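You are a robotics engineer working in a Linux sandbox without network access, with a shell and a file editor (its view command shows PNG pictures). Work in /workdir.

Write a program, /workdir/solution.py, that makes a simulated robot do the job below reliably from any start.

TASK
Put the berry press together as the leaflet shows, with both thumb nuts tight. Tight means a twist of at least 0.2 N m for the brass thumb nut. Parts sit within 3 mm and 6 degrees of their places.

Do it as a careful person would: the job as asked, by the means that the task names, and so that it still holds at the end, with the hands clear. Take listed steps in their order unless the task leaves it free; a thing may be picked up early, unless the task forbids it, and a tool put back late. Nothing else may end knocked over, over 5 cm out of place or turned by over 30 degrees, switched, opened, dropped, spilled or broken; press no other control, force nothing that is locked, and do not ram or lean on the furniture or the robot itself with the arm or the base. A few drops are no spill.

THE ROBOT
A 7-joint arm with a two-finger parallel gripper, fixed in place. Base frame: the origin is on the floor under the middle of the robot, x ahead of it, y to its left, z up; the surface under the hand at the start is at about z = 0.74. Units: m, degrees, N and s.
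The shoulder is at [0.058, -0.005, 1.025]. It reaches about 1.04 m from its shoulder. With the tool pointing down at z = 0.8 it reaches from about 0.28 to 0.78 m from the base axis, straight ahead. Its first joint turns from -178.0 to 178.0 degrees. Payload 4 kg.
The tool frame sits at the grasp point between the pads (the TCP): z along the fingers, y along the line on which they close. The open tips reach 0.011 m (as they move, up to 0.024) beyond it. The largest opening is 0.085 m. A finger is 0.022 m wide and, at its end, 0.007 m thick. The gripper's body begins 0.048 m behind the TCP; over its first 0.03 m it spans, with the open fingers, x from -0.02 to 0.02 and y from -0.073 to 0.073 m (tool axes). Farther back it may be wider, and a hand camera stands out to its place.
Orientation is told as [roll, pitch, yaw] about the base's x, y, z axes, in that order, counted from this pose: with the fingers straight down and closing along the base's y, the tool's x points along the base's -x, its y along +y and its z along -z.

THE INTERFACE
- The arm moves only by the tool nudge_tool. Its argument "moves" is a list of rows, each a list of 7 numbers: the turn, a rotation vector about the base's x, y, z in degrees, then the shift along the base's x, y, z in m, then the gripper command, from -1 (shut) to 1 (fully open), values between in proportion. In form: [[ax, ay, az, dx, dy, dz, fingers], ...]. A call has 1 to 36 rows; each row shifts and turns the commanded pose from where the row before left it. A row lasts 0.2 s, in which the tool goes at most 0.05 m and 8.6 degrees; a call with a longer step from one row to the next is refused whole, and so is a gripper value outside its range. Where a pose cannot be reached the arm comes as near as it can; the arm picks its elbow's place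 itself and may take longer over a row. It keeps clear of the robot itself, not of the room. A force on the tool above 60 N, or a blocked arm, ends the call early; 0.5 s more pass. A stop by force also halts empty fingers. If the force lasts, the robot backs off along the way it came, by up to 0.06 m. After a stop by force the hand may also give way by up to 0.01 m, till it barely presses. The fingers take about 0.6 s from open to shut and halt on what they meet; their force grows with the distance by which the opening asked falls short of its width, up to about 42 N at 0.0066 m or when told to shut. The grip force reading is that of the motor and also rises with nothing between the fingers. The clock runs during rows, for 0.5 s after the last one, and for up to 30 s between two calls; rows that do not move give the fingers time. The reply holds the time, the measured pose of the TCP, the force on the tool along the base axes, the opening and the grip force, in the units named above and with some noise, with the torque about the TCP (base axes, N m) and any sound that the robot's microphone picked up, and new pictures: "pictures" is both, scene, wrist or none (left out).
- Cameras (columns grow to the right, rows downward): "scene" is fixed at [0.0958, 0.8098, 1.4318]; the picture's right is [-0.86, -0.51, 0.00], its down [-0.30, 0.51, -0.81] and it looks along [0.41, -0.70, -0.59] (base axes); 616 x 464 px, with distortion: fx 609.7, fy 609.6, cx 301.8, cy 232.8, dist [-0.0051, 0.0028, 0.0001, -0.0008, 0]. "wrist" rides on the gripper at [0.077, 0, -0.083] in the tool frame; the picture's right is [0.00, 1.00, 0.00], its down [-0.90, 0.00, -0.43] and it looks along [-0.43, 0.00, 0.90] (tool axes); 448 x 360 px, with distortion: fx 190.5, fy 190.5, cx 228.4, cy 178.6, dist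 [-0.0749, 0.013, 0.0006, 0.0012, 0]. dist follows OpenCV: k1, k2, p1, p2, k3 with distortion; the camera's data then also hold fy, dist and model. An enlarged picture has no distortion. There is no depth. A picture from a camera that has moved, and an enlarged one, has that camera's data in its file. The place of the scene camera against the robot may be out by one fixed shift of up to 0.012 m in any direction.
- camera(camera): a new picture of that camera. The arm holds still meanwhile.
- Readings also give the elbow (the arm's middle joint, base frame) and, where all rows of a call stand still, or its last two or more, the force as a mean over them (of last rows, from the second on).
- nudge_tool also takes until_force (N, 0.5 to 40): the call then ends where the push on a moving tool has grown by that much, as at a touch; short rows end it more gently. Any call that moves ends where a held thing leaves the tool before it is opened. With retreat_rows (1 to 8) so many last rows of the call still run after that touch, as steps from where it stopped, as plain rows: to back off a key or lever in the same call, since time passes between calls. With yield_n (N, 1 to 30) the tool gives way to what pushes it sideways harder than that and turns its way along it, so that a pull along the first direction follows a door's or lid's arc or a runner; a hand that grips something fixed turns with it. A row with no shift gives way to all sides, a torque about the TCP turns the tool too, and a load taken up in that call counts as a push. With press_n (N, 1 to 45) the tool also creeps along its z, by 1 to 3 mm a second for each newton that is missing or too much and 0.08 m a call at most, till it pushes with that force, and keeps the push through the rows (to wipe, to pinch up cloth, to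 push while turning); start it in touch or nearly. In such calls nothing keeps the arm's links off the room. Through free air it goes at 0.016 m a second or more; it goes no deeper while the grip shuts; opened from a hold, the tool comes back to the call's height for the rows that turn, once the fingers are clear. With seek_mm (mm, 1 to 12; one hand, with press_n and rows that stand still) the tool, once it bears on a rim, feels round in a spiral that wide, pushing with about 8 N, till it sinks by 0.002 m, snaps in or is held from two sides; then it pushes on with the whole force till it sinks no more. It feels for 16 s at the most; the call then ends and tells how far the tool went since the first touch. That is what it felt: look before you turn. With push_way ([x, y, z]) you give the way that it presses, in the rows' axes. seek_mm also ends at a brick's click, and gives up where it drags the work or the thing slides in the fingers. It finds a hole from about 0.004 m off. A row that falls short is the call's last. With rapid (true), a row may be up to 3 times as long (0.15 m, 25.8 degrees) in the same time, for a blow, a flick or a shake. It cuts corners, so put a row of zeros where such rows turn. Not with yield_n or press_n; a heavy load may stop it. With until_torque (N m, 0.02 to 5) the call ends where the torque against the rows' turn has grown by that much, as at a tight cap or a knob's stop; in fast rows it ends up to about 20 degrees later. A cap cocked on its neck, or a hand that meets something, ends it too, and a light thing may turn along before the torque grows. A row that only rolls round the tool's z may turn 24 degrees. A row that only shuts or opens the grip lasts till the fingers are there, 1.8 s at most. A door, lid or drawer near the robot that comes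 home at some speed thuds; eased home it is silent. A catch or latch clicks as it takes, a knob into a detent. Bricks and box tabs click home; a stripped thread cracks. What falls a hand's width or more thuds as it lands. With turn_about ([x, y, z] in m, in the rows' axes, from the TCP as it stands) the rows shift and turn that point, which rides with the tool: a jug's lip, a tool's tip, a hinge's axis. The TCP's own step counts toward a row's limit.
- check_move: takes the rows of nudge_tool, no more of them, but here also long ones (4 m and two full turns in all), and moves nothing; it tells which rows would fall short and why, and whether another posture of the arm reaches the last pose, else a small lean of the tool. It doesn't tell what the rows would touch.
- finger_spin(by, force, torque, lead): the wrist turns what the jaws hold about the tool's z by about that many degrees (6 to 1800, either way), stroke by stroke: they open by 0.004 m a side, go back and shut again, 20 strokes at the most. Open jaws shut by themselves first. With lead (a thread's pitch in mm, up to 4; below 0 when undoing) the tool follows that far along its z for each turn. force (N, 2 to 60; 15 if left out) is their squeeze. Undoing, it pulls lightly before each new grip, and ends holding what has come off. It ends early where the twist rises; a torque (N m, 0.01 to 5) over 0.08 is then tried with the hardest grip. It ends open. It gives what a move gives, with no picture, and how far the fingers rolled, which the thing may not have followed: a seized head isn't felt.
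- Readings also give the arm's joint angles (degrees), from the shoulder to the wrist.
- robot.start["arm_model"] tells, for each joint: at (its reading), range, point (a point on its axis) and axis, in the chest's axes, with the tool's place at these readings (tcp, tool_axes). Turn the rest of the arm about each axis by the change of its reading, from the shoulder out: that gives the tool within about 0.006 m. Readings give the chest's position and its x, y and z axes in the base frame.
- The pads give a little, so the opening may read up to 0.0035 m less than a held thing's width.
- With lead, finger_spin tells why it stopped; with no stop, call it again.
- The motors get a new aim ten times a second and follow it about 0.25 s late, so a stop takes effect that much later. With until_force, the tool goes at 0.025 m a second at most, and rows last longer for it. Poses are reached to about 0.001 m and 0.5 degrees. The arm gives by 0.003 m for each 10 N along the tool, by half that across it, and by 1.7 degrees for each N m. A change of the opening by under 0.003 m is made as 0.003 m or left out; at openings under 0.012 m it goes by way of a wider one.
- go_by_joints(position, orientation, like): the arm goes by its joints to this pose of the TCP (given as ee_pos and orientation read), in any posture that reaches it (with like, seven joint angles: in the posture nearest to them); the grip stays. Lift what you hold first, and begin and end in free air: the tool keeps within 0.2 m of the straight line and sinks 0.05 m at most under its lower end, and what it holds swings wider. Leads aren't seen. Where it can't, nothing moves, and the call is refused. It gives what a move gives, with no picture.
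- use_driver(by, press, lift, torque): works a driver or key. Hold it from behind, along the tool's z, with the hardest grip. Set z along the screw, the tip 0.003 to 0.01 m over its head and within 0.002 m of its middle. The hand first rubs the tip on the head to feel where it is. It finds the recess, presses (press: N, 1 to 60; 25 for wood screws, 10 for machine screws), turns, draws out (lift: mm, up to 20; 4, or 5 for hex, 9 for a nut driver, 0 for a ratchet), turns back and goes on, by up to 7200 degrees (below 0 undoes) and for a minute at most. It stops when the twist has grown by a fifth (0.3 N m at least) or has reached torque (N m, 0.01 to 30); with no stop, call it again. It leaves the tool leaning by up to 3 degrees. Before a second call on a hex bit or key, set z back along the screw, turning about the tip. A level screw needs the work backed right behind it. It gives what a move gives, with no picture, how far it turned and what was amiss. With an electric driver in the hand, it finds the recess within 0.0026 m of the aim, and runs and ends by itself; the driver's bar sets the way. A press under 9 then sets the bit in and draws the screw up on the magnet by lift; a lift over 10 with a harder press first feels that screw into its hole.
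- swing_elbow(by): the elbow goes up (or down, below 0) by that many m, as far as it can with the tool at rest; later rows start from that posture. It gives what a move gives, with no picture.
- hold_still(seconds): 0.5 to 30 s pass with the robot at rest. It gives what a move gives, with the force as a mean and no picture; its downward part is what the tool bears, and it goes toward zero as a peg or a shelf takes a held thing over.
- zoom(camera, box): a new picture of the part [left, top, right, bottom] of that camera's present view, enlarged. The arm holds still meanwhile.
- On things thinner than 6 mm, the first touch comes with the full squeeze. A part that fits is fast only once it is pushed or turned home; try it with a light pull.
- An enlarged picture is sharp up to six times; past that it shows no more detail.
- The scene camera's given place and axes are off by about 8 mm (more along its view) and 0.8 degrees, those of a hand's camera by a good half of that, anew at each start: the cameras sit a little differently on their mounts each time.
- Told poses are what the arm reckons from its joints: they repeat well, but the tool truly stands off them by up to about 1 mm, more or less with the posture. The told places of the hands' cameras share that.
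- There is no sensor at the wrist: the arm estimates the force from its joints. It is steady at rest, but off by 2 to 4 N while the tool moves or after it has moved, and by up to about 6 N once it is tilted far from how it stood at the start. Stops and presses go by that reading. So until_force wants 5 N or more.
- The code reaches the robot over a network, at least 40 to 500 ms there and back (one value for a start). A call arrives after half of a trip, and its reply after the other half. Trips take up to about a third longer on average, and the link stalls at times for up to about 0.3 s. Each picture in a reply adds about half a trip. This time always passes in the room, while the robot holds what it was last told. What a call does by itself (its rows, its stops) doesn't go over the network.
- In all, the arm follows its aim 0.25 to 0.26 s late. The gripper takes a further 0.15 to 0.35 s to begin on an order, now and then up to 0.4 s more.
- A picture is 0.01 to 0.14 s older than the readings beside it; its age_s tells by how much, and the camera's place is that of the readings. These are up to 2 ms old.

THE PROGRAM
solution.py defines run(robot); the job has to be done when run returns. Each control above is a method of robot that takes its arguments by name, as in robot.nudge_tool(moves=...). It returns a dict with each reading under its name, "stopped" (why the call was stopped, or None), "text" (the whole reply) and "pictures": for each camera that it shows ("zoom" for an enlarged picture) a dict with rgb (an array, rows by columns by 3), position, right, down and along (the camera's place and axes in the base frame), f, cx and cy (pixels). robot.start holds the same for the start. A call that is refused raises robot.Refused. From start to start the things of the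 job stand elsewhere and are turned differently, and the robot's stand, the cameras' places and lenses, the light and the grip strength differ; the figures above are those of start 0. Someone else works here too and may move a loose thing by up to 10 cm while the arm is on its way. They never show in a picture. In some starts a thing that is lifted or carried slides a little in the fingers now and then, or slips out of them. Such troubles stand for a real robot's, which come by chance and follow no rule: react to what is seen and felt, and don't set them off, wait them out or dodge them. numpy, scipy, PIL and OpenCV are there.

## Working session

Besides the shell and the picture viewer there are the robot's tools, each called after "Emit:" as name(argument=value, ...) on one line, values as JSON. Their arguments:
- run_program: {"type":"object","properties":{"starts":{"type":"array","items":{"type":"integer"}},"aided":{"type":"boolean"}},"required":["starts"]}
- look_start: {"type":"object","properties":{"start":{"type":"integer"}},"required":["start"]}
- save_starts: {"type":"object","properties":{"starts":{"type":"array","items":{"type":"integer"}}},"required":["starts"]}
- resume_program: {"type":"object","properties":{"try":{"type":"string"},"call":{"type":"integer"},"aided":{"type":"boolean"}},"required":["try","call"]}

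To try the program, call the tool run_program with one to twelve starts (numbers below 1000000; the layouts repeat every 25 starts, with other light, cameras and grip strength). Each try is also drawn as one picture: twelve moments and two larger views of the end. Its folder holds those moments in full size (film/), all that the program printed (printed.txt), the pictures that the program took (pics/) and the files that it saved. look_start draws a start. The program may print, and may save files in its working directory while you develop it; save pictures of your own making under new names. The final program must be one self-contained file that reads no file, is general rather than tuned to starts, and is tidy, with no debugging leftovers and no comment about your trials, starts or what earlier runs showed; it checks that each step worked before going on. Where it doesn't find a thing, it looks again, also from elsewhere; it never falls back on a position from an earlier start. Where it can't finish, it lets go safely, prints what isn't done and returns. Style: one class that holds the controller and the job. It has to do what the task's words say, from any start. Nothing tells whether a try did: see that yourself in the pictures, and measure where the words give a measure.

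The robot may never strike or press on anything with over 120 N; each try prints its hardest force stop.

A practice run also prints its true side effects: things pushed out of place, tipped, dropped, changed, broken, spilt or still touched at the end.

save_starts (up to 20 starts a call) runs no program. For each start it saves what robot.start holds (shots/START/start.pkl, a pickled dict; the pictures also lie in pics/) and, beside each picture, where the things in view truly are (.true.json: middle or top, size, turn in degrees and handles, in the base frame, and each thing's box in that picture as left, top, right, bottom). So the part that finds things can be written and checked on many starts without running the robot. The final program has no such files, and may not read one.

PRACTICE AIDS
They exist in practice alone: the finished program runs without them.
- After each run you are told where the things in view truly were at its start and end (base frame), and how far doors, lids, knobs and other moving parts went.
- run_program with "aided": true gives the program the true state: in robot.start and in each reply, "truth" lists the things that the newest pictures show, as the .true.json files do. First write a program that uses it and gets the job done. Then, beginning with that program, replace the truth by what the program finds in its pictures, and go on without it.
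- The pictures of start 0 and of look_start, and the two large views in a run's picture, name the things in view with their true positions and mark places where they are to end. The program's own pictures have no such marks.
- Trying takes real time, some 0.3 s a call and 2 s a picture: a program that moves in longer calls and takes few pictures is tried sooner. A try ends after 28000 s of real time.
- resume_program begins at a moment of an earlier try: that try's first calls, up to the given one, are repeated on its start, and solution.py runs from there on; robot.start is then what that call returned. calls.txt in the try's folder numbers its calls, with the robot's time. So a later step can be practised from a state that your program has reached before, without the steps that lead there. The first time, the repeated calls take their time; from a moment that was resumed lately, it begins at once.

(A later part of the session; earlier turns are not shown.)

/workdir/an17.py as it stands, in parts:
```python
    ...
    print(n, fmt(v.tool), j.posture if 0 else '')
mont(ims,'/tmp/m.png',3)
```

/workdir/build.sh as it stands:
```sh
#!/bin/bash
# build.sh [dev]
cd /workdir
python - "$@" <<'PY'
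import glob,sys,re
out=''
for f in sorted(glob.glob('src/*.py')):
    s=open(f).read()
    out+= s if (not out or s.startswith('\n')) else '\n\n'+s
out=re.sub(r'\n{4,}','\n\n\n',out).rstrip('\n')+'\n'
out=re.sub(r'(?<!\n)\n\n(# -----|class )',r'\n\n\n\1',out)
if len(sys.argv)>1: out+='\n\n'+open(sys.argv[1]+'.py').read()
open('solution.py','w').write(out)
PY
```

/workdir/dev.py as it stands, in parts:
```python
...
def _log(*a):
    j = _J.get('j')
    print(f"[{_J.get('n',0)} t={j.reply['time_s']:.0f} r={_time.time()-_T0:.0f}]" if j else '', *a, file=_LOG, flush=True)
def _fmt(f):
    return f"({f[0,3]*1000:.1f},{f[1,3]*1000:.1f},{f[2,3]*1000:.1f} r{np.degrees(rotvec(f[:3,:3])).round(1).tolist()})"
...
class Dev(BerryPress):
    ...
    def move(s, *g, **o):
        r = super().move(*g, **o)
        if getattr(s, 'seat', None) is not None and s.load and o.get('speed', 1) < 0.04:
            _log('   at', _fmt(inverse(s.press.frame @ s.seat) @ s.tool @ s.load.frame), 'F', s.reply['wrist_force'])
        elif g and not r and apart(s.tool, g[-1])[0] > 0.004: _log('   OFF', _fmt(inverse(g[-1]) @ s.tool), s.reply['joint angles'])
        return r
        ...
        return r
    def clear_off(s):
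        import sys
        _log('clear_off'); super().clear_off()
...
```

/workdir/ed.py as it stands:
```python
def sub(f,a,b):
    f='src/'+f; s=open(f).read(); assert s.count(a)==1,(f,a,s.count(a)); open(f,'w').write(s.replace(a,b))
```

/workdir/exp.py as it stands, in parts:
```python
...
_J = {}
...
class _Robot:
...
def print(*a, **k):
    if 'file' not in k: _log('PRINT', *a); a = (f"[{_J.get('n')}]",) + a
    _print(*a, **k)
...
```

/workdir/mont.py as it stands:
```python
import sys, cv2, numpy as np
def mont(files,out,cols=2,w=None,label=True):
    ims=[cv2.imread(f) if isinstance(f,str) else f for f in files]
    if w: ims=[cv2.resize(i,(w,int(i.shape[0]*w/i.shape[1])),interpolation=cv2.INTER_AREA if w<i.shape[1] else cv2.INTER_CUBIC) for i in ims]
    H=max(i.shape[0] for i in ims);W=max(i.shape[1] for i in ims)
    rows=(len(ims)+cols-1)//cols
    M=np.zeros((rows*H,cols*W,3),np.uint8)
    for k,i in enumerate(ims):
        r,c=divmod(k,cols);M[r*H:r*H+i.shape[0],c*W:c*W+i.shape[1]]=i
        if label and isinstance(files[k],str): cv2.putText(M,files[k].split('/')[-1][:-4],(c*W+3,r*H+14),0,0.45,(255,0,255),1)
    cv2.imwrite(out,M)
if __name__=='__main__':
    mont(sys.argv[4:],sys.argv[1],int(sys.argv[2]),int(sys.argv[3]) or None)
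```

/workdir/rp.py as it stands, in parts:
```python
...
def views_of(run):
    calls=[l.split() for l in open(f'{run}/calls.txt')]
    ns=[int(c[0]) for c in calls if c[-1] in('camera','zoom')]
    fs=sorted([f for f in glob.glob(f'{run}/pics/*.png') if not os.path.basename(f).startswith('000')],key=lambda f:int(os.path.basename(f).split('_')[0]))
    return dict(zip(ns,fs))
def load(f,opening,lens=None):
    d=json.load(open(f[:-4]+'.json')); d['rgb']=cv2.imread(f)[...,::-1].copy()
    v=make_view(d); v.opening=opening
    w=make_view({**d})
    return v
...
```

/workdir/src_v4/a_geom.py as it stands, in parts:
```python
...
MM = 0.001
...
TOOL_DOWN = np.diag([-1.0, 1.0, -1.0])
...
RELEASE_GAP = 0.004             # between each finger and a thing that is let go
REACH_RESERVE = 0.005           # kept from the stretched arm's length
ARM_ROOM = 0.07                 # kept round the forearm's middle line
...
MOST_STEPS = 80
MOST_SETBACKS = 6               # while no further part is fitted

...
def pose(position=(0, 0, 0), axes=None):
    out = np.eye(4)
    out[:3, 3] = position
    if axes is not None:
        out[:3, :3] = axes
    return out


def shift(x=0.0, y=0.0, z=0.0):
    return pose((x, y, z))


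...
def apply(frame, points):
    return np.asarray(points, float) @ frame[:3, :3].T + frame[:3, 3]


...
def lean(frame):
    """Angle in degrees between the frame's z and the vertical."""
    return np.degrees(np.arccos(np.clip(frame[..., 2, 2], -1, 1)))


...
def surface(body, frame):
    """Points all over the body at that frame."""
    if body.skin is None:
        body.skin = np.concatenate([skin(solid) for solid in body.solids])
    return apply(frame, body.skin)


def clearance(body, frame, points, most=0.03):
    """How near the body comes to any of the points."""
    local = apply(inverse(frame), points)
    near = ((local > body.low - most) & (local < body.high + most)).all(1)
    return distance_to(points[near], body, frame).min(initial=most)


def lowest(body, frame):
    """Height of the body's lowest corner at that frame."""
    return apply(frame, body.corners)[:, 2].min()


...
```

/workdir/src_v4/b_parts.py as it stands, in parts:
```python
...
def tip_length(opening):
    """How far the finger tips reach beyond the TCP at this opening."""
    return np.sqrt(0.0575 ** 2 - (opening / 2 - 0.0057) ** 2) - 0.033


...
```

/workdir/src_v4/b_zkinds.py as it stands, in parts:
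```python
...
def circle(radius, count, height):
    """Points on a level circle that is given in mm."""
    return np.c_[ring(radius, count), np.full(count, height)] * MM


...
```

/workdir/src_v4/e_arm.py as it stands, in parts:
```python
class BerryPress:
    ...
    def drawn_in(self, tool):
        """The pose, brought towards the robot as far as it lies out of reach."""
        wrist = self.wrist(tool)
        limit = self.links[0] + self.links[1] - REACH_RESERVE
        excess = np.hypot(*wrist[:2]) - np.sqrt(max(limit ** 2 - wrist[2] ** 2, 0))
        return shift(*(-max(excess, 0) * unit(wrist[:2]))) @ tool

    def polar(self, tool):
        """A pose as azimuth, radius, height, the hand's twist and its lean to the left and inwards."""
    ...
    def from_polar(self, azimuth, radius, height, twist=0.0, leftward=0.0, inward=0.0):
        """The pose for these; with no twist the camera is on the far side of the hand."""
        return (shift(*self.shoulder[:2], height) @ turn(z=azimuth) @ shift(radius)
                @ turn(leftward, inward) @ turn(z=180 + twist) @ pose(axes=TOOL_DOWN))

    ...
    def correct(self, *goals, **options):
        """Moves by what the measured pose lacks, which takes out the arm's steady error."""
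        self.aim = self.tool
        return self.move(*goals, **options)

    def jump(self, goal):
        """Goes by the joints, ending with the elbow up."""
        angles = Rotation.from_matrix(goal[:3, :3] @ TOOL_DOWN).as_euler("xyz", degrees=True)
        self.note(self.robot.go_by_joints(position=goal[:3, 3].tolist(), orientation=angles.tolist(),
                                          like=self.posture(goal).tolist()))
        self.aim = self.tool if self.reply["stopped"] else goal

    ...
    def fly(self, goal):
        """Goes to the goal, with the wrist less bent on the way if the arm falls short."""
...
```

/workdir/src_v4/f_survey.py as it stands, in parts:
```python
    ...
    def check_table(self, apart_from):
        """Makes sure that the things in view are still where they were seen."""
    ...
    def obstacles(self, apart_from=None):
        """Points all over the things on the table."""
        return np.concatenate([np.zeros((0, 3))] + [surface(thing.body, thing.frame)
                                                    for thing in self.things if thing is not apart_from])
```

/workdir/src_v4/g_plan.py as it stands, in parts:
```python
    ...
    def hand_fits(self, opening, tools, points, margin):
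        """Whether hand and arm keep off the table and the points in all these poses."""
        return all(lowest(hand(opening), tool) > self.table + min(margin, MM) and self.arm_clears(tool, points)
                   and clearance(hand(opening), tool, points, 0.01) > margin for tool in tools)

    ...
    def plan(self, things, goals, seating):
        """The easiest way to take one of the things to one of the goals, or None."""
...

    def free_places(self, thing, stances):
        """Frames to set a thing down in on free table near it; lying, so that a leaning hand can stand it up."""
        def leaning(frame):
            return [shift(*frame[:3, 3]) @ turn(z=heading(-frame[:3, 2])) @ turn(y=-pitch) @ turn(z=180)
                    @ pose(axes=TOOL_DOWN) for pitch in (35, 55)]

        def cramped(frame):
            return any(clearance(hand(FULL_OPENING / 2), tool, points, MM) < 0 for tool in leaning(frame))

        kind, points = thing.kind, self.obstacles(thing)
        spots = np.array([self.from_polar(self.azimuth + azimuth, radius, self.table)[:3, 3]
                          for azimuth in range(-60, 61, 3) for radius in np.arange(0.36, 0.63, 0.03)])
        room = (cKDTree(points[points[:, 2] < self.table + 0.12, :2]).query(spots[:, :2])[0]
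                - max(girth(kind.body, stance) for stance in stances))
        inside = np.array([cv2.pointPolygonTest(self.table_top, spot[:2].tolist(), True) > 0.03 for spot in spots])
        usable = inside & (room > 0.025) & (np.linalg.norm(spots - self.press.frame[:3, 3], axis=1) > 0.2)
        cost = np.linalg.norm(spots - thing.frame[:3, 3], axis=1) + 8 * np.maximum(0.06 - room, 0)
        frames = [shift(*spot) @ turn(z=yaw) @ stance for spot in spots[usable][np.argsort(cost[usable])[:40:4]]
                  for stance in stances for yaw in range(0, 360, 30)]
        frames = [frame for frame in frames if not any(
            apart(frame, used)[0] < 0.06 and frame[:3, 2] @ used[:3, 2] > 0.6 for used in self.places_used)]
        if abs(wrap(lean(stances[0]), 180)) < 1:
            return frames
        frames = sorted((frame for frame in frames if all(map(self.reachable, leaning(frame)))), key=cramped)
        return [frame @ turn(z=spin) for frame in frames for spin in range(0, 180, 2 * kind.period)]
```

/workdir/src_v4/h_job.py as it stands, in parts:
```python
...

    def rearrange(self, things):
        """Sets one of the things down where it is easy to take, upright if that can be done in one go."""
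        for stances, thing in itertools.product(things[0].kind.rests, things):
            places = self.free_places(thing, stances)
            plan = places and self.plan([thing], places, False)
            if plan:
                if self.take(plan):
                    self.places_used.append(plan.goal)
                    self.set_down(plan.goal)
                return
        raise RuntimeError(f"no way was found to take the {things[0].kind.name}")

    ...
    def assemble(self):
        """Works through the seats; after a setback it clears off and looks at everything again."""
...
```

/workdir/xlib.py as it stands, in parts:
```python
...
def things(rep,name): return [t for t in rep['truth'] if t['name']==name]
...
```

View /workdir/runs/044_start4514/film.png

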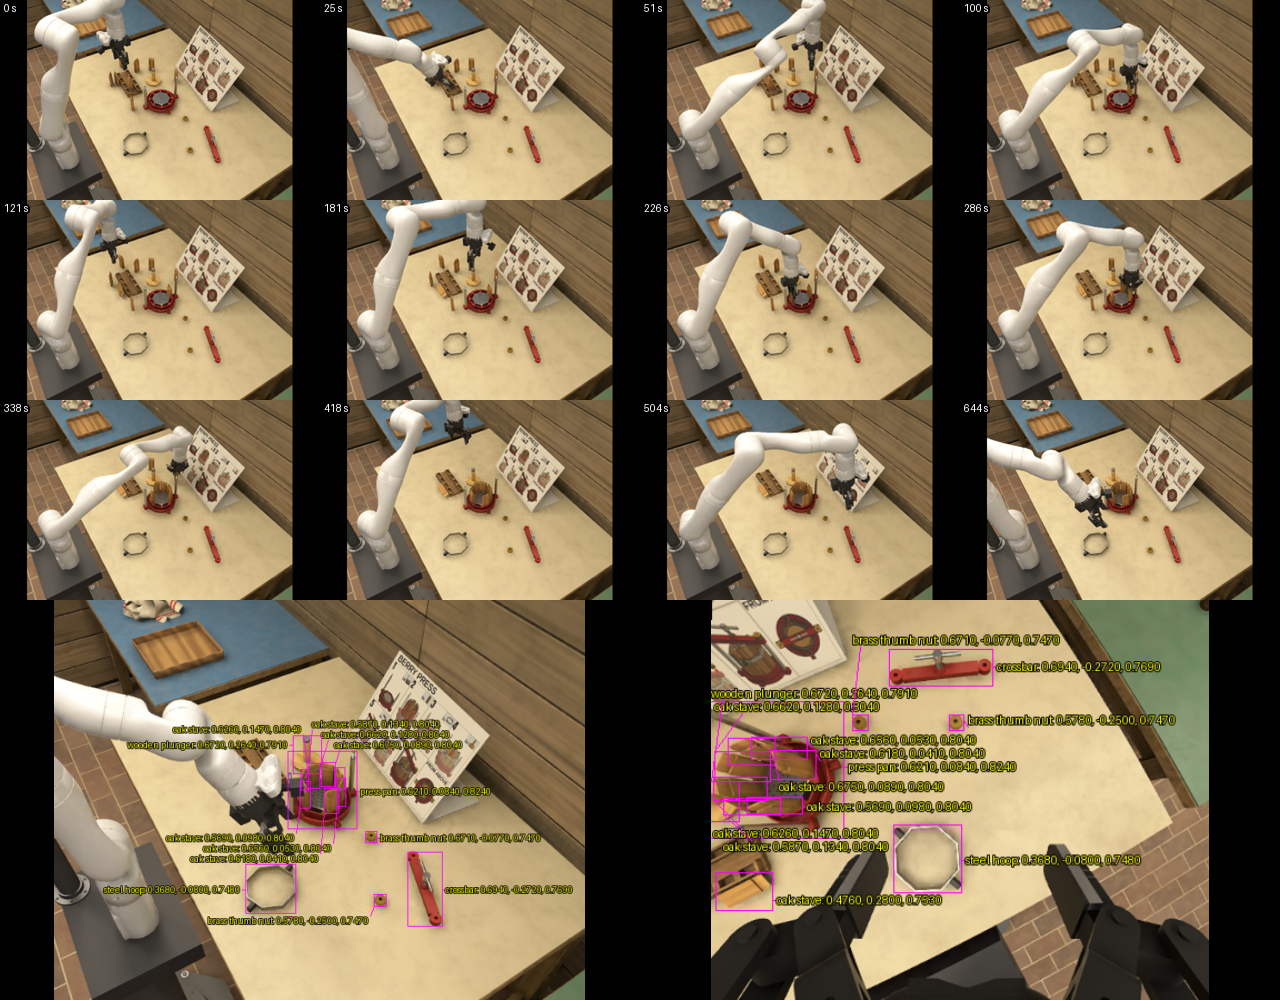

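```bash
cd /workdir; cat > an4514.py <<'E'
from rp import *
from mont import mont
run='runs/044_start4514'
V=views_of(run); ns=sorted(V)
js=[int(l.split()[0]) for l in open(f'{run}/calls.txt') if 'go_by_joints' in l]; print(js)
ims=[]
sel=[n for n in ns if n<js[1]][-2:]+[184,185]
for n in sel:
    im=cv2.resize(cv2.imread(V[n]),(560,450),interpolation=cv2.INTER_CUBIC); cv2.putText(im,str(n),(3,14),0,0.5,(255,0,255),1); ims.append(im)
mont(ims,'/tmp/m.png',2,None)
E
python an4514.py
```

```text
[1, 57, 190, 211, 232, 253, 274]
```

View /tmp/m.png

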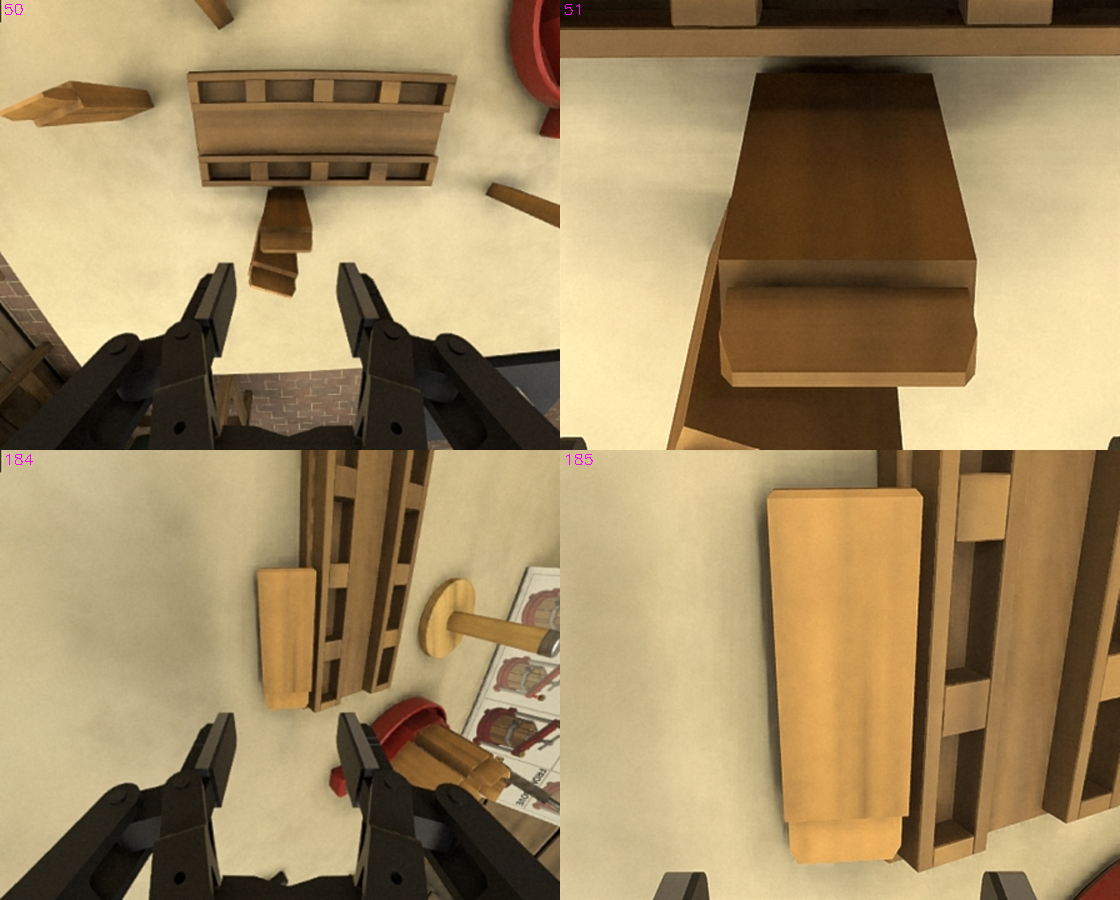

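```bash
cd /workdir; cat mkexp.py; for r in runs/0{28,29,30,35,37,44}_*; do if grep -q "slipped" $r/printed.txt; then echo "== $r: $(grep -c slipped $r/printed.txt) $(grep slipped $r/printed.txt | head -1)"; python - $r <<'E'
import sys
c=[l.split() for l in open(sys.argv[1]+'/calls.txt')]
for i,x in enumerate(c):
    if x[-1]=='go_by_joints' and i>5: print('   ',x[0],' '.join(f"{c[k][-1][:4]}:{float(c[k][1])-float(c[k-1][1]):.1f}" for k in range(i-6,i)))
E
fi; done; grep -h "held thing left" runs/*/log.txt | cut -c1-150
```

```text
# mkexp.py START 'body'  -> exp.py (dev logger + original start readings + custom run)
import pickle,sys,numpy as np
st=pickle.load(open(f'shots/{sys.argv[1]}/start.pkl','rb'))
st={k:v for k,v in st.items() if k not in('text','truth')}
for p in st['pictures'].values(): p['rgb']=list(p['rgb'].shape)
open('exp.py','w').write(open('dev.py').read()+f"\narray=np.array\nST={st!r}\n"+'''def run(robot):
    for p in ST['pictures'].values(): p['rgb']=np.zeros(p['rgb'],np.uint8)
    r=_Robot(robot); now=r.start; r.start=ST
    j=Dev(r); j.note(now); j.aim=j.tool; j.opening=j.width
'''+sys.argv[2]+'\n')
== runs/028_start22: 1 Setback: the nut slipped out of the fingers.
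    267 zoom:0.5 nudg:3.0 nudg:1.9 nudg:3.6 nudg:1.7 nudg:3.4
== runs/028_start24: 2 Setback: the stave slipped out of the fingers.
    161 zoom:0.3 nudg:2.8 nudg:2.0 nudg:1.6 nudg:1.2 nudg:3.3
    218 zoom:0.3 nudg:2.8 nudg:1.3 nudg:1.7 nudg:1.6 nudg:3.2
== runs/029_start125: 1 Setback: the hoop slipped out of the fingers.
    177 zoom:0.2 nudg:2.8 nudg:1.3 nudg:2.3 nudg:1.5 nudg:3.4
== runs/029_start530: 3 Setback: the stave slipped out of the fingers.
    40 zoom:0.5 nudg:3.3 nudg:2.0 nudg:1.9 nudg:1.4 nudg:2.5
    64 nudg:1.8 came:0.2 nudg:33.9 zoom:0.2 nudg:5.1 zoom:0.3
    96 nudg:1.9 came:0.2 nudg:34.9 zoom:0.2 nudg:5.2 zoom:0.3
    264 nudg:1.1 nudg:2.2 nudg:1.7 nudg:1.8 zoom:0.2 nudg:3.9
    291 came:0.2 zoom:0.4 nudg:2.9 nudg:2.1 nudg:1.6 nudg:3.7
    372 zoom:0.5 nudg:2.8 nudg:1.8 nudg:2.8 nudg:1.2 nudg:3.3
    504 zoom:0.3 nudg:2.9 nudg:1.8 nudg:2.5 nudg:1.4 nudg:3.5
== runs/030_start1041: 3 Setback: the stave slipped out of the fingers.
    142 zoom:0.5 nudg:3.3 nudg:1.3 nudg:2.3 nudg:1.6 nudg:2.7
    198 came:0.3 zoom:0.4 nudg:3.0 nudg:2.0 nudg:2.0 nudg:3.8
    227 zoom:0.4 nudg:3.0 nudg:1.9 nudg:2.4 nudg:1.5 nudg:3.7
    273 came:0.6 nudg:3.8 nudg:2.0 nudg:1.3 nudg:1.8 nudg:2.9
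    364 zoom:0.5 nudg:2.8 nudg:1.4 nudg:6.9 nudg:1.7 nudg:1.9
    385 came:0.2 nudg:1.8 came:0.3 nudg:1.7 came:0.3 nudg:22.2
    406 came:0.3 nudg:1.7 came:0.3 nudg:1.7 came:0.3 nudg:22.9
    427 came:0.3 nudg:1.7 came:0.3 nudg:1.7 came:0.3 nudg:22.9
    448 came:0.2 nudg:1.8 came:0.2 nudg:1.8 came:0.2 nudg:20.8
== runs/030_start631: 2 Setback: the stave slipped out of the fingers.
    74 zoom:0.4 nudg:3.0 nudg:1.2 nudg:6.3 nudg:1.2 nudg:1.8
    157 zoom:0.4 nudg:3.3 nudg:1.2 nudg:3.0 nudg:1.5 nudg:2.6
== runs/035_start2412: 1 Setback: the stave slipped out of the fingers.
    125 zoom:0.6 nudg:3.6 nudg:1.5 nudg:3.0 nudg:1.5 nudg:2.8
== runs/037_start2600: 1 Setback: the stave slipped out of the fingers.
    108 zoom:0.5 nudg:3.1 nudg:1.6 nudg:4.6 nudg:1.3 nudg:2.0
== runs/037_start3106: 5 Setback: the nut slipped out of the fingers.
    227 zoom:0.4 nudg:2.9 nudg:1.3 nudg:2.7 nudg:1.4 nudg:3.6
    278 came:0.2 zoom:0.4 nudg:2.9 nudg:1.5 nudg:1.4 nudg:3.9
    306 zoom:0.3 nudg:2.9 nudg:1.4 nudg:3.9 nudg:1.3 nudg:2.7
    363 fing:59.0 fing:64.1 fing:11.8 nudg:1.9 zoom:0.2 nudg:2.2
    395 zoom:0.4 nudg:2.9 nudg:2.0 nudg:1.5 nudg:1.3 nudg:1.8
    428 zoom:0.5 nudg:2.8 nudg:1.8 nudg:2.5 nudg:1.3 nudg:1.8
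== runs/044_start4514: 1 Setback: the stave slipped out of the fingers.
    57 zoom:0.4 nudg:3.6 nudg:1.2 nudg:2.3 nudg:1.2 nudg:2.6
    190 came:0.2 zoom:0.2 nudg:2.8 nudg:1.8 nudg:1.6 nudg:3.6
    211 came:0.1 nudg:1.5 came:0.2 nudg:1.5 came:0.1 nudg:25.3
    232 came:0.1 nudg:1.5 came:0.2 nudg:1.5 came:0.1 nudg:21.3
    253 came:0.2 nudg:1.6 came:0.1 nudg:1.6 came:0.1 nudg:23.2
    274 came:0.1 nudg:1.5 came:0.1 nudg:1.6 came:0.2 nudg:24.7
[130 t=239 r=189]    nudge_tool STOP stopped in row 6: the held thing left the tool;  F [-2.1, -1.1, -1.2] T [0.17, -0.31, 0.05] w 0.0 z 0.9226 
[269 t=520 r=391]    nudge_tool STOP stopped in row 4: the held thing left the tool;  F [-1.0, -1.1, -0.1] T [0.35, -0.06, 0.16] w 0.0 z 0.8175 
[122 t=240 r=175]    nudge_tool STOP stopped in row 15: the held thing left the tool; F [0.2, 1.1, -0.1] T [-0.01, 0.13, -0.21] w 0.0 z 0.8689 
[182 t=404 r=325]    nudge_tool STOP stopped in row 4: the held thing left the tool;  F [-0.6, -1.1, -1.6] T [0.2, 0.01, -0.08] w 0.0 z 0.8805 
[157 t=306 r=250]    nudge_tool STOP stopped in row 7: the held thing left the tool;  F [-1.1, -0.4, 1.0] T [0.1, -0.06, 0.0] w 0.0 z 0.817 
[276 t=758 r=848]    nudge_tool STOP stopped in row 9: the held thing left the tool;  F [0.2, -1.5, -0.1] T [0.37, 0.01, 0.09] w 0.0 z 0.8023 
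[139 t=268 r=265]    nudge_tool STOP stopped in row 7: the held thing left the tool;  F [-1.1, -0.1, -0.7] T [-0.03, -0.1, 0.01] w 0.0 z 0.8752 
[38 t=94 r=68]    nudge_tool STOP stopped in row 10: the held thing left the tool; F [-0.5, -1.1, 0.3] T [0.12, 0.07, -0.03] w 0.0 z 0.8313 
[203 t=411 r=269]    nudge_tool STOP stopped in row 9: the held thing left the tool;  F [1.3, 0.2, -1.1] T [-0.11, 0.06, 0.08] w 0.0 z 0.8425 
[47 t=891 r=75]    nudge_tool STOP stopped in row 5: the held thing left the tool;  F [-1.4, 0.5, -0.2] T [-0.19, -0.3, -0.13] w 0.0 z 0.8289 
[38 t=89 r=81]    nudge_tool STOP stopped in row 6: the held thing left the tool;  F [-3.2, -0.9, -1.2] T [0.02, -0.06, 0.36] w 0.0 z 0.7902 
[37 t=92 r=74]    nudge_tool STOP stopped in row 8: the held thing left the tool;  F [0.4, -0.1, 0.1] T [-0.03, 0.08, -0.12] w 0.0 z 0.8405 
```

```bash
cd /workdir; python - <<'E'
from ed import sub
sub('a_geom.py','''REACH_RESERVE =''','''SLIDE_OPENING = 0.012           # of the fingers when their tips press on a thing to slide it
REACH_RESERVE =''')
sub('a_geom.py','MOST_SETBACKS = 6 ','MOST_SETBACKS = 8 ')
sub('g_plan.py','''    def free_places(self, thing, stances):''','''    def plan_slide(self, thing):
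        """The tool pose that presses on a thing's top and the shift that takes it into the open, or None."""
        skin, points = surface(thing.body, thing.frame), self.obstacles(thing)
        neighbours = cKDTree(points[points[:, 2] < self.table + 0.12, :2])
        spot = skin[np.argmin(np.hypot(*(skin - apply(thing.frame, thing.body.middle))[:, :2].T))]
        top = skin[np.hypot(*(skin - spot)[:, :2].T) < 0.014, 2].max() + tip_length(SLIDE_OPENING)
        azimuth, radius = self.polar(pose(spot, TOOL_DOWN))[:2]
        tools = [self.from_polar(azimuth, radius, top, twist) for twist in sorted(range(-150, 151, 30), key=abs)]
        ways = [way for far in (25, 45, 70, 100, 130) for way in circle(far, 24, 0)
                if cv2.pointPolygonTest(self.table_top, (spot + way)[:2].tolist(), False) > 0]
        least = min(clearance(thing.body, thing.frame, points), 0) - 1.5 * MM

        def cost(way):
            return np.linalg.norm(way) + 4 * max(0.04 - neighbours.query((skin + way)[:, :2])[0].min(), 0)

        for way in sorted(ways, key=cost):
            steps = [shift(*part * way) for part in np.linspace(0, 1, int(np.linalg.norm(way) / 0.008))]
            if all(clearance(thing.body, step @ thing.frame, points) > least for step in steps):
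                for tool in tools:
                    poses = [step @ tool for step in [shift(z=0.03), *steps]]
                    if all(map(self.reachable, poses)) and self.hand_fits(SLIDE_OPENING, poses, points, MM):
                        return Record(thing=thing, tool=tool, way=way)
        return None

    def free_places(self, thing, stances):''')
sub('h_job.py','''    def rearrange(self, things):''','''    def slide(self, plan):
        """Presses on a thing with the finger tips and draws it along."""
        self.opening = SLIDE_OPENING
        self.fly(self.drawn_in(shift(z=0.05) @ plan.tool))
        self.check_table(None)
        self.correct(shift(z=0.012) @ plan.tool, speed=0.06, until_force=14)
        if self.move(shift(z=-0.012) @ plan.tool, speed=0.012, until_force=10):
            self.move(shift(*plan.way) @ self.aim, speed=0.025, press_n=10)
        self.correct(self.drawn_in(shift(z=0.05) @ self.tool), speed=0.06)

    def rearrange(self, things):''')
sub('h_job.py','''        raise RuntimeError(f"no way was found to take the {things[0].kind.name}")''','''        plan = next(filter(None, map(self.plan_slide, things)), None)
        if plan:
            self.slide(plan)
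        raise RuntimeError(f"no way was found to take the {things[0].kind.name} where it lay")''')
sub('h_job.py','''        """Sets one of the things down where it is easy to take, upright if that can be done in one go."""''','''        """Sets one of the things down where it is easy to take, upright if that can be done in one go.

        If none can be gripped, one is slid into the open, after which it has to be sought anew.
        """''')
s=open('dev.py').read()
s=s.replace('''    def clear_off(s):''','''    def slide(s, p):
        _log('slide', p.thing.kind.name, _fmt(p.thing.frame), 'tool', _fmt(p.tool), 'way', (p.way * 1000).round()); super().slide(p)
    def clear_off(s):''')
open('dev.py','w').write(s)
E
python mkexp.py 14 '    j.press=make_thing(PAN,shift(0.622,0.094,0.74)@turn(z=-5)); j.things=[j.press]
    for seat in j.seats[:8]:
        if np.linalg.norm((j.press.frame@seat.frame)[:2,3]-[0.581,0.060])>0.01: j.mark(seat,True)
    j.table_top=cv2.convexHull(np.array([[.31,-.12],[.44,.38],[.57,.49],[1.0,.3],[1.0,-.15],[.67,-.37]],np.float32))
    global SKIP; SKIP=("hoop","plunger","crossbar","nut")
    j.survey(0)
    t=[t for t in j.things if t.kind is STAVE][0]
    j.slide(j.plan_slide(t))
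    j.look(); _log("TRUTH",[(t["name"],t["centre"],t["tilt"]) for t in _J["truth"] if "stand" in t["name"] or t["centre"][2]<.78 and "stave" in t["name"]])
    j.clear_off(); j.survey(0)
    for _ in range(6):
        try: j.step()
        except _Done: break
    j.clear_off()'; ./build.sh exp; python -c "import solution"
```

```text
(no output)
```

Emit:
resume_program(try="044_start4514", call=189, aided=true)

```text
start 4514: the program ran to its end; ended at 588 s after 89 calls; force stops 0; side effects: none; picture: runs/045_start4514/film.png
truly, at the start (base frame, m): press pan middle [0.621, 0.084, 0.824], turned -5.0 degrees; oak stave middle [0.52, 0.27, 0.802], turned 81.0 degrees; oak stave middle [0.63, 0.396, 0.79], turned -156.0 degrees; oak stave middle [0.443, 0.366, 0.79], turned -115.0 degrees; oak stave middle [0.566, 0.478, 0.79], turned -78.0 degrees; oak stave middle [0.787, 0.192, 0.79], turned 69.0 degrees; oak stave middle [0.464, 0.134, 0.79], turned 73.0 degrees; oak stave middle [0.474, 0.354, 0.79], turned 86.0 degrees; oak stave middle [0.714, 0.358, 0.79], turned -42.0 degrees; steel hoop middle [0.368, -0.08, 0.748], turned -68.0 degrees; wooden plunger middle [0.672, 0.264, 0.791], turned -70.0 degrees; crossbar middle [0.694, -0.272, 0.769], turned -111.0 degrees; brass thumb nut middle [0.578, -0.25, 0.747], turned -31.0 degrees; brass thumb nut middle [0.671, -0.077, 0.747], turned -4.0 degrees; stave stand middle [0.532, 0.322, 0.752], turned -94.0 degrees
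truly, at the end (base frame, m): press pan middle [0.621, 0.084, 0.824], turned -5.0 degrees; oak stave middle [0.675, 0.089, 0.804], turned 85.0 degrees; oak stave middle [0.662, 0.128, 0.804], turned 130.0 degrees; oak stave middle [0.569, 0.098, 0.804], turned -95.0 degrees; oak stave middle [0.656, 0.053, 0.804], turned -140.0 degrees; oak stave middle [0.618, 0.041, 0.804], turned -5.0 degrees; oak stave middle [0.626, 0.147, 0.804], turned 175.0 degrees; oak stave middle [0.581, 0.059, 0.804], turned -50.0 degrees; oak stave middle [0.587, 0.134, 0.804], turned 40.0 degrees; steel hoop middle [0.368, -0.08, 0.748], turned -68.0 degrees; wooden plunger middle [0.672, 0.264, 0.791], turned -70.0 degrees; crossbar middle [0.694, -0.272, 0.769], turned -111.0 degrees; brass thumb nut middle [0.578, -0.25, 0.747], turned -31.0 degrees; brass thumb nut middle [0.671, -0.077, 0.747], turned -4.0 degrees; stave stand middle [0.538, 0.323, 0.752], turned -91.0 degrees; press leaflet middle [0.935, 0.091, 0.873], turned -95.0 degrees
```

```bash
cd /workdir; cut -c1-230 runs/045_start4514/log.txt; sed -n 30,42p runs/045_start4514/calls.txt | tr '\n' ';'
```

```text
[31 t=454 r=316] survey 9 lens [ 0.3 -2.6  6.5] table 0.7394 pan[622, 94, 824]L0/0.43 lea[937, 92, 870]L0/0.66 sta[538, 324, 751]L0/0.60 plu[672, 265, 790]L0/0.68 cro[694, -272, 769]L0/0.60 hoo[369, -79, 747]L0/0.63 sta[474, 283, 
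[31 t=454 r=316] slide stave (473.8,332.6,746.9 r[90.0, 0.1, 0.1]) tool (475.8,281.1,778.4 r[179.9, 6.4, 0.0]) way [-45.   6.   0.]
[35 t=479 r=331]    nudge_tool STOP stopped in row 4: the force on the tool changed  F [-0.3, -0.5, 1.1] T [-0.02, 0.1, 0.19] w 0.0119 z 0.7896 
[36 t=483 r=333]    OFF (1.1,-1.3,11.8 r[0.1, -0.0, -0.1]) [21.9, 44.9, -24.5, 100.5, 27.0, 40.3, -56.8]
[37 t=485 r=334]    OFF (-1.7,1.4,5.8 r[-0.0, 0.1, 0.1]) [20.3, 40.3, -26.8, 99.3, 24.1, 45.9, -54.4]
[38 t=485 r=335] TRUTH [('oak stave', [0.447, 0.284, 0.747], 90), ('stave stand', [0.538, 0.323, 0.752], 0)]
[38 t=485 r=335] clear_off
[59 t=510 r=369] survey 9 lens [ 0.3 -2.6  6.5] table 0.7394 pan[621, 94, 824]L0/0.55 lea[937, 92, 870]L0/0.67 sta[538, 324, 751]L0/0.59 plu[672, 265, 790]L0/0.68 cro[694, -272, 769]L0/0.61 hoo[368, -79, 747]L0/0.63 sta[446, 286, 
[59 t=510 r=370] take stave (447.6,335.9,746.4 r[90.0, -1.4, -1.4]) w34 tilt30 roll-0 q7 140 gap9 hold [ 0. 22. 85.]
[64 t=540 r=385]    seen (0.9,0.1,0.9 r[-0.0, 0.2, 0.0]) score 0.71 width 33.9 F 37.7
[64 t=540 r=385] set_down (422.0,144.9,739.4 r[0.0, 0.0, 0.0])
[66 t=546 r=392]    load (-1.7,0.5,-0.6 r[0.0, 0.7, -0.1]) 0.66
[71 t=551 r=396]    now (0.7,0.2,-0.3 r[-0.0, 0.0, 0.8]) 0.72
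[71 t=551 r=396] take stave (422.7,145.1,739.4 r[-0.0, 0.0, 0.8]) w14 tilt0 roll0 q7 -21 gap9 hold [ 0.  0. 86.]
[76 t=564 r=404]    seen (-0.4,-0.8,0.0 r[-0.0, -0.0, -0.9]) score 0.72 width 13.9 F 38.0
[76 t=564 r=404] insert (-37.5,-37.5,14.0 r[-0.0, 0.0, -45.0])
[78 t=571 r=411]    load (0.1,-0.4,-0.3 r[0.4, 0.1, -0.1]) 0.66
[78 t=571 r=411]    press (-0.7,-0.8,0.0 r[-0.0, 0.0, 0.0]) 0.67
[80 t=575 r=415]    load (0.0,0.2,-0.1 r[-0.1, -0.1, 0.2]) 0.65
[80 t=575 r=415]    press (-0.1,0.2,-0.1 r[0.0, 0.0, 0.0]) 0.67
[81 t=577 r=417]    at (-0.2,0.6,30.9 r[0.0, -0.2, 0.4]) F [0.4, 0.6, 0.2]
[82 t=578 r=417]    at (0.1,-0.3,27.7 r[0.0, -0.1, -0.2]) F [0.1, 0.7, 0.6]
[83 t=579 r=419]    at (0.6,0.1,20.1 r[0.0, -0.1, -0.2]) F [1.0, 0.6, 0.3]
[84 t=580 r=420]    at (0.5,0.2,4.5 r[0.0, -0.1, -0.2]) F [1.4, 0.9, 1.4]
[85 t=582 r=421]    at (0.4,0.0,-0.6 r[0.0, -0.1, -0.2]) F [-0.5, 0.8, 6.1]
[88 t=585 r=425]    press (-0.0,0.1,0.1 r[0.0, 0.0, 0.0]) 0.69
[88 t=585 r=425]    seated stave (0.2,-0.1,0.3 r[0.0, -0.1, -0.4]) z 14.2 0.75
[88 t=585 r=425] clear_off
30 50.8 s nudge_tool;31 51.0 s zoom;32 83.2 s nudge_tool;33 83.3 s camera;34 83.7 s zoom;35 86.8 s nudge_tool;36 88.5 s nudge_tool;37 94.4 s nudge_tool;38 94.5 s zoom;39 98.8 s nudge_tool;40 98.9 s zoom;41 100.0 s nudge_tool;42 100.8 s nudge_tool;
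```

```bash
cd /workdir; cat > drop.py <<'E'

class Dropper(Dev):
    def take(s, p):
        ok = super().take(p)
        name = p.thing.kind.name
        s.doom = ok and s.quota[name] > 0 and s.rng.random() < {'stave': 0.4, 'nut': 0.4}.get(name, 0.5)
        return ok
    def move(s, *g, **o):
        if s.load and getattr(s, 'doom', False) and len(g) > 4:
            s.doom = False; k = int(min(s.rng.integers(2, 9), len(g) - 3)); name = s.load.kind.name; s.quota[name] -= 1
            super().move(*g[:k], speed=0.16)
            _log('DROP', name, _fmt(s.tool @ s.load.frame))
            s.opening = s.load.width + 0.012; s.load = None
            super().move(s.aim, *g[k:k + 1], speed=0.1, still=2)
            s.dropped = name
            raise RuntimeError(f'DROP {name}')
        return super().move(*g, **o)
    def survey(s, o):
        super().survey(o)
        odd = [t for t in s.things[1:] if t.kind.sites and (lean(t.frame) > 3 or lowest(t.body, t.frame) > s.table + 0.003)]
        _log('ODD', [(t.kind.name, np.round(apply(t.frame, t.body.middle) * 1000).astype(int).tolist(), round(lean(t.frame)), round(t.score, 2)) for t in odd])
        _log('TRUE', [(t['name'], t['centre'], t['tilt']) for t in s.seen.values() if t.get('tilt', 0) > 3])
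    def overview(s, az):
        s.seen = {}
        return super().overview(az)
    def look(s, points=None):
        v = super().look(points)
        for t in _J.get('truth') or []:
            getattr(s, 'seen', {})[tuple(t.get('centre', ()))] = t
        return v
def run(robot):
    j = Dropper(_Robot(robot)); j.quota = dict(stave=3, hoop=1, plunger=1, crossbar=1, nut=1)
    j.rng = np.random.default_rng(int(robot.start['pictures']['scene']['rgb'].sum()))
    j.assemble()
E
cat dev.py drop.py > exp.py; ./build.sh exp; python -c "import solution"
```

```text
(no output)
```

Emit:
run_program(starts=[1,2,5,7], aided=true)

```text
start 1: the program ran to its end; ended at 1613 s after 621 calls; force stops 0; side effects: none; picture: runs/046_start1/film.png
truly, at the start (base frame, m): press pan middle [0.433, -0.5, 0.824], turned -139.0 degrees; oak stave middle [0.643, -0.349, 0.79], turned -100.0 degrees; oak stave middle [0.578, -0.171, 0.79], turned 128.0 degrees; oak stave middle [0.518, -0.194, 0.79], turned 5.0 degrees; oak stave middle [0.661, -0.289, 0.79], turned -72.0 degrees; oak stave middle [0.672, -0.159, 0.79], turned 59.0 degrees; oak stave middle [0.585, -0.534, 0.79], turned -90.0 degrees; oak stave middle [0.713, -0.265, 0.79], turned 48.0 degrees; oak stave middle [0.281, -0.435, 0.79], turned 121.0 degrees; steel hoop middle [0.223, -0.689, 0.748], turned 127.0 degrees; wooden plunger middle [0.41, -0.266, 0.791], turned -142.0 degrees; crossbar middle [0.359, -0.824, 0.769], turned 114.0 degrees; brass thumb nut middle [0.097, -0.65, 0.747], turned -144.0 degrees; brass thumb nut middle [0.239, -0.841, 0.747], turned 116.0 degrees
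truly, at the end (base frame, m): press pan middle [0.433, -0.5, 0.824], turned -139.0 degrees; oak stave middle [0.404, -0.467, 0.804], turned 41.0 degrees; oak stave middle [0.435, -0.56, 0.804], turned 176.0 degrees; oak stave middle [0.473, -0.548, 0.804], turned -139.0 degrees; oak stave middle [0.399, -0.542, 0.804], turned 131.0 degrees; oak stave middle [0.386, -0.503, 0.804], turned -94.0 degrees; oak stave middle [0.443, -0.455, 0.804], turned -5.0 degrees; oak stave middle [0.492, -0.511, 0.804], turned -94.0 degrees; oak stave middle [0.479, -0.473, 0.804], turned -50.0 degrees; steel hoop middle [0.44, -0.507, 0.844], turned -139.0 degrees; wooden plunger middle [0.439, -0.507, 0.829], turned -150.0 degrees; crossbar middle [0.439, -0.508, 0.915], turned 41.0 degrees; brass thumb nut middle [0.369, -0.567, 0.907], turned -123.0 degrees; brass thumb nut middle [0.509, -0.448, 0.907], turned -179.0 degrees; stave stand middle [0.586, -0.262, 0.752], turned -135.0 degrees; press leaflet middle [0.673, -0.704, 0.873], turned -128.0 degrees
[56] Setback: DROP stave.
[83] Setback: the stave slipped out of the fingers.
[112] Setback: DROP stave.
[246] Setback: DROP stave.
[316] Setback: DROP hoop.
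[361] Setback: DROP plunger.
[410] Setback: DROP crossbar.
[441] Setback: the crossbar slipped out of the fingers.
[491] Setback: DROP nut.
[551] Setback: the nut did not stay where it was set down.
[575] Setback: the nut is no longer where it was.
[621] The press is together and both nuts are tight.

start 2: the program ran to its end; ended at 1484 s after 507 calls; force stops 0; side effects: none; picture: runs/046_start2/film.png
truly, at the start (base frame, m): press pan middle [0.605, -0.03, 0.824], turned -89.0 degrees; oak stave middle [0.732, 0.081, 0.79], turned -45.0 degrees; oak stave middle [0.49, 0.203, 0.79], turned 79.0 degrees; oak stave middle [0.536, 0.061, 0.757], turned 88.0 degrees; oak stave middle [0.707, 0.298, 0.79], turned -130.0 degrees; oak stave middle [0.492, 0.379, 0.79], turned 102.0 degrees; oak stave middle [0.471, 0.156, 0.79], turned 163.0 degrees; oak stave middle [0.425, 0.088, 0.79], turned 119.0 degrees; oak stave middle [0.665, 0.319, 0.79], turned 93.0 degrees; steel hoop middle [0.457, -0.263, 0.748], turned 152.0 degrees; wooden plunger middle [0.719, 0.186, 0.791], turned 23.0 degrees; crossbar middle [0.728, -0.368, 0.769], turned -53.0 degrees; brass thumb nut middle [0.413, -0.419, 0.747], turned -44.0 degrees; brass thumb nut middle [0.685, -0.516, 0.747], turned -116.0 degrees; stave stand middle [0.572, 0.239, 0.752], turned -94.0 degrees
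truly, at the end (base frame, m): press pan middle [0.605, -0.03, 0.824], turned -89.0 degrees; oak stave middle [0.616, -0.083, 0.804], turned -179.0 degrees; oak stave middle [0.668, -0.028, 0.804], turned -89.0 degrees; oak stave middle [0.562, -0.03, 0.804], turned 91.0 degrees; oak stave middle [0.576, 0.008, 0.804], turned -134.0 degrees; oak stave middle [0.578, -0.067, 0.804], turned -44.0 degrees; oak stave middle [0.653, -0.066, 0.804], turned -134.0 degrees; oak stave middle [0.614, 0.024, 0.804], turned -179.0 degrees; oak stave middle [0.651, 0.009, 0.804], turned -44.0 degrees; steel hoop middle [0.615, -0.029, 0.844], turned -88.0 degrees; wooden plunger middle [0.614, -0.029, 0.829], turned 7.0 degrees; crossbar middle [0.615, -0.03, 0.915], turned -89.0 degrees; brass thumb nut middle [0.617, -0.121, 0.907], turned -23.0 degrees; brass thumb nut middle [0.613, 0.063, 0.907], turned -71.0 degrees; stave stand middle [0.573, 0.245, 0.752], turned -94.0 degrees; press leaflet middle [0.918, -0.004, 0.873], turned -86.0 degrees
[159] Setback: DROP stave.
[186] Setback: the fingers did not close squarely on the stave.
[213] Setback: no way was found to take the stave where it lay.
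[240] Setback: the fingers did not close squarely on the stave.
[310] Setback: DROP hoop.
[355] Setback: DROP plunger.
[404] Setback: DROP crossbar.
[507] The press is together and both nuts are tight.

start 5: the program ran to its end; ended at 2131 s after 705 calls; force stops 1, the hardest at 60 N; side effects: none; picture: runs/046_start5/film.png
truly, at the start (base frame, m): press pan middle [0.556, -0.064, 0.824], turned -177.0 degrees; oak stave middle [0.65, 0.07, 0.79], turned -31.0 degrees; oak stave middle [0.583, 0.349, 0.747], turned -49.0 degrees; oak stave middle [0.767, 0.116, 0.79], turned -167.0 degrees; oak stave middle [0.466, 0.129, 0.79], turned 11.0 degrees; oak stave middle [0.46, 0.297, 0.79], turned 109.0 degrees; oak stave middle [0.437, 0.197, 0.79], turned 157.0 degrees; oak stave middle [0.725, -0.013, 0.79], turned -130.0 degrees; oak stave middle [0.63, 0.113, 0.79], turned 151.0 degrees; steel hoop middle [0.423, -0.374, 0.748], turned 170.0 degrees; wooden plunger middle [0.698, 0.224, 0.791], turned 99.0 degrees; crossbar middle [0.709, -0.345, 0.769], turned 8.0 degrees; brass thumb nut middle [0.711, -0.261, 0.747], turned -4.0 degrees; brass thumb nut middle [0.625, -0.435, 0.747], turned -69.0 degrees
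truly, at the end (base frame, m): press pan middle [0.556, -0.064, 0.824], turned -177.0 degrees; oak stave middle [0.517, -0.039, 0.804], turned 48.0 degrees; oak stave middle [0.521, -0.113, 0.804], turned 138.0 degrees; oak stave middle [0.592, -0.034, 0.804], turned 138.0 degrees; oak stave middle [0.61, -0.071, 0.804], turned -87.0 degrees; oak stave middle [0.596, -0.109, 0.804], turned 48.0 degrees; oak stave middle [0.504, -0.077, 0.804], turned 93.0 degrees; oak stave middle [0.559, -0.126, 0.804], turned 3.0 degrees; oak stave middle [0.553, -0.021, 0.804], turned -177.0 degrees; steel hoop middle [0.557, -0.074, 0.844], turned -177.0 degrees; wooden plunger middle [0.556, -0.074, 0.829], turned 64.0 degrees; crossbar middle [0.557, -0.074, 0.915], turned 3.0 degrees; brass thumb nut middle [0.648, -0.069, 0.907], turned -34.0 degrees; brass thumb nut middle [0.465, -0.079, 0.907], turned -60.0 degrees; stave stand middle [0.55, 0.179, 0.752], turned -90.0 degrees
[38] Setback: DROP stave.
[66] Setback: DROP stave.
[111] Setback: DROP stave.
[321] Setback: no way was found to take the stave where it lay.
[384] Setback: no way was found to take the stave where it lay.
[415] Setback: the fingers did not close squarely on the stave.
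[474] Setback: no way was found to take the stave where it lay.
[531] Setback: DROP hoop.
[610] Setback: DROP nut.
[634] Setback: the nut is no longer where it was.
[705] The press is together and both nuts are tight.

start 7: the program ran to its end; ended at 880 s after 389 calls; force stops 0; side effects: none; picture: runs/046_start7/film.png
truly, at the start (base frame, m): press pan middle [0.61, 0.024, 0.824], turned -90.0 degrees; oak stave middle [0.63, 0.351, 0.79], turned 125.0 degrees; oak stave middle [0.471, 0.209, 0.79], turned -4.0 degrees; oak stave middle [0.49, -0.015, 0.79], turned -43.0 degrees; oak stave middle [0.443, -0.067, 0.79], turned -178.0 degrees; oak stave middle [0.608, 0.43, 0.79], turned -160.0 degrees; oak stave middle [0.444, 0.387, 0.79], turned -6.0 degrees; oak stave middle [0.553, 0.402, 0.79], turned -177.0 degrees; oak stave middle [0.758, 0.079, 0.79], turned -151.0 degrees; steel hoop middle [0.56, -0.184, 0.748], turned -93.0 degrees; wooden plunger middle [0.695, 0.215, 0.791], turned -119.0 degrees; crossbar middle [0.612, -0.345, 0.769], turned 161.0 degrees; brass thumb nut middle [0.44, -0.228, 0.747], turned 66.0 degrees; brass thumb nut middle [0.574, -0.432, 0.747], turned 65.0 degrees; stave stand middle [0.55, 0.279, 0.752], turned -90.0 degrees
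truly, at the end (base frame, m): press pan middle [0.61, 0.024, 0.824], turned -90.0 degrees; oak stave middle [0.673, 0.385, 0.747], turned 128.0 degrees; oak stave middle [0.658, -0.013, 0.804], turned -135.0 degrees; oak stave middle [0.62, 0.077, 0.804], turned 0.0 degrees; oak stave middle [0.673, 0.024, 0.804], turned -90.0 degrees; oak stave middle [0.657, 0.062, 0.804], turned 135.0 degrees; oak stave middle [0.583, 0.062, 0.804], turned -135.0 degrees; oak stave middle [0.72, 0.302, 0.747], turned -104.0 degrees; oak stave middle [0.62, -0.029, 0.804], turned -180.0 degrees; steel hoop middle [0.56, -0.184, 0.748], turned -93.0 degrees; wooden plunger middle [0.695, 0.215, 0.791], turned -119.0 degrees; crossbar middle [0.612, -0.345, 0.769], turned 161.0 degrees; brass thumb nut middle [0.44, -0.228, 0.747], turned 66.0 degrees; brass thumb nut middle [0.574, -0.432, 0.747], turned 65.0 degrees
[89] Setback: DROP stave.
[117] Setback: DROP stave.
[162] Setback: DROP stave.
[235] Setback: no way was found to take the stave where it lay.
[262] Setback: no way was found to take the stave where it lay.
[283] Setback: no way was found to take the stave where it lay.
[304] Setback: no way was found to take the stave where it lay.
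[325] Setback: no way was found to take the stave where it lay.
[346] Setback: no way was found to take the stave where it lay.
[367] Setback: no way was found to take the stave where it lay.
[388] Setback: no way was found to take the stave where it lay.
[389] Not fitted: stave, stave, hoop, plunger, crossbar, nut, nut.
```

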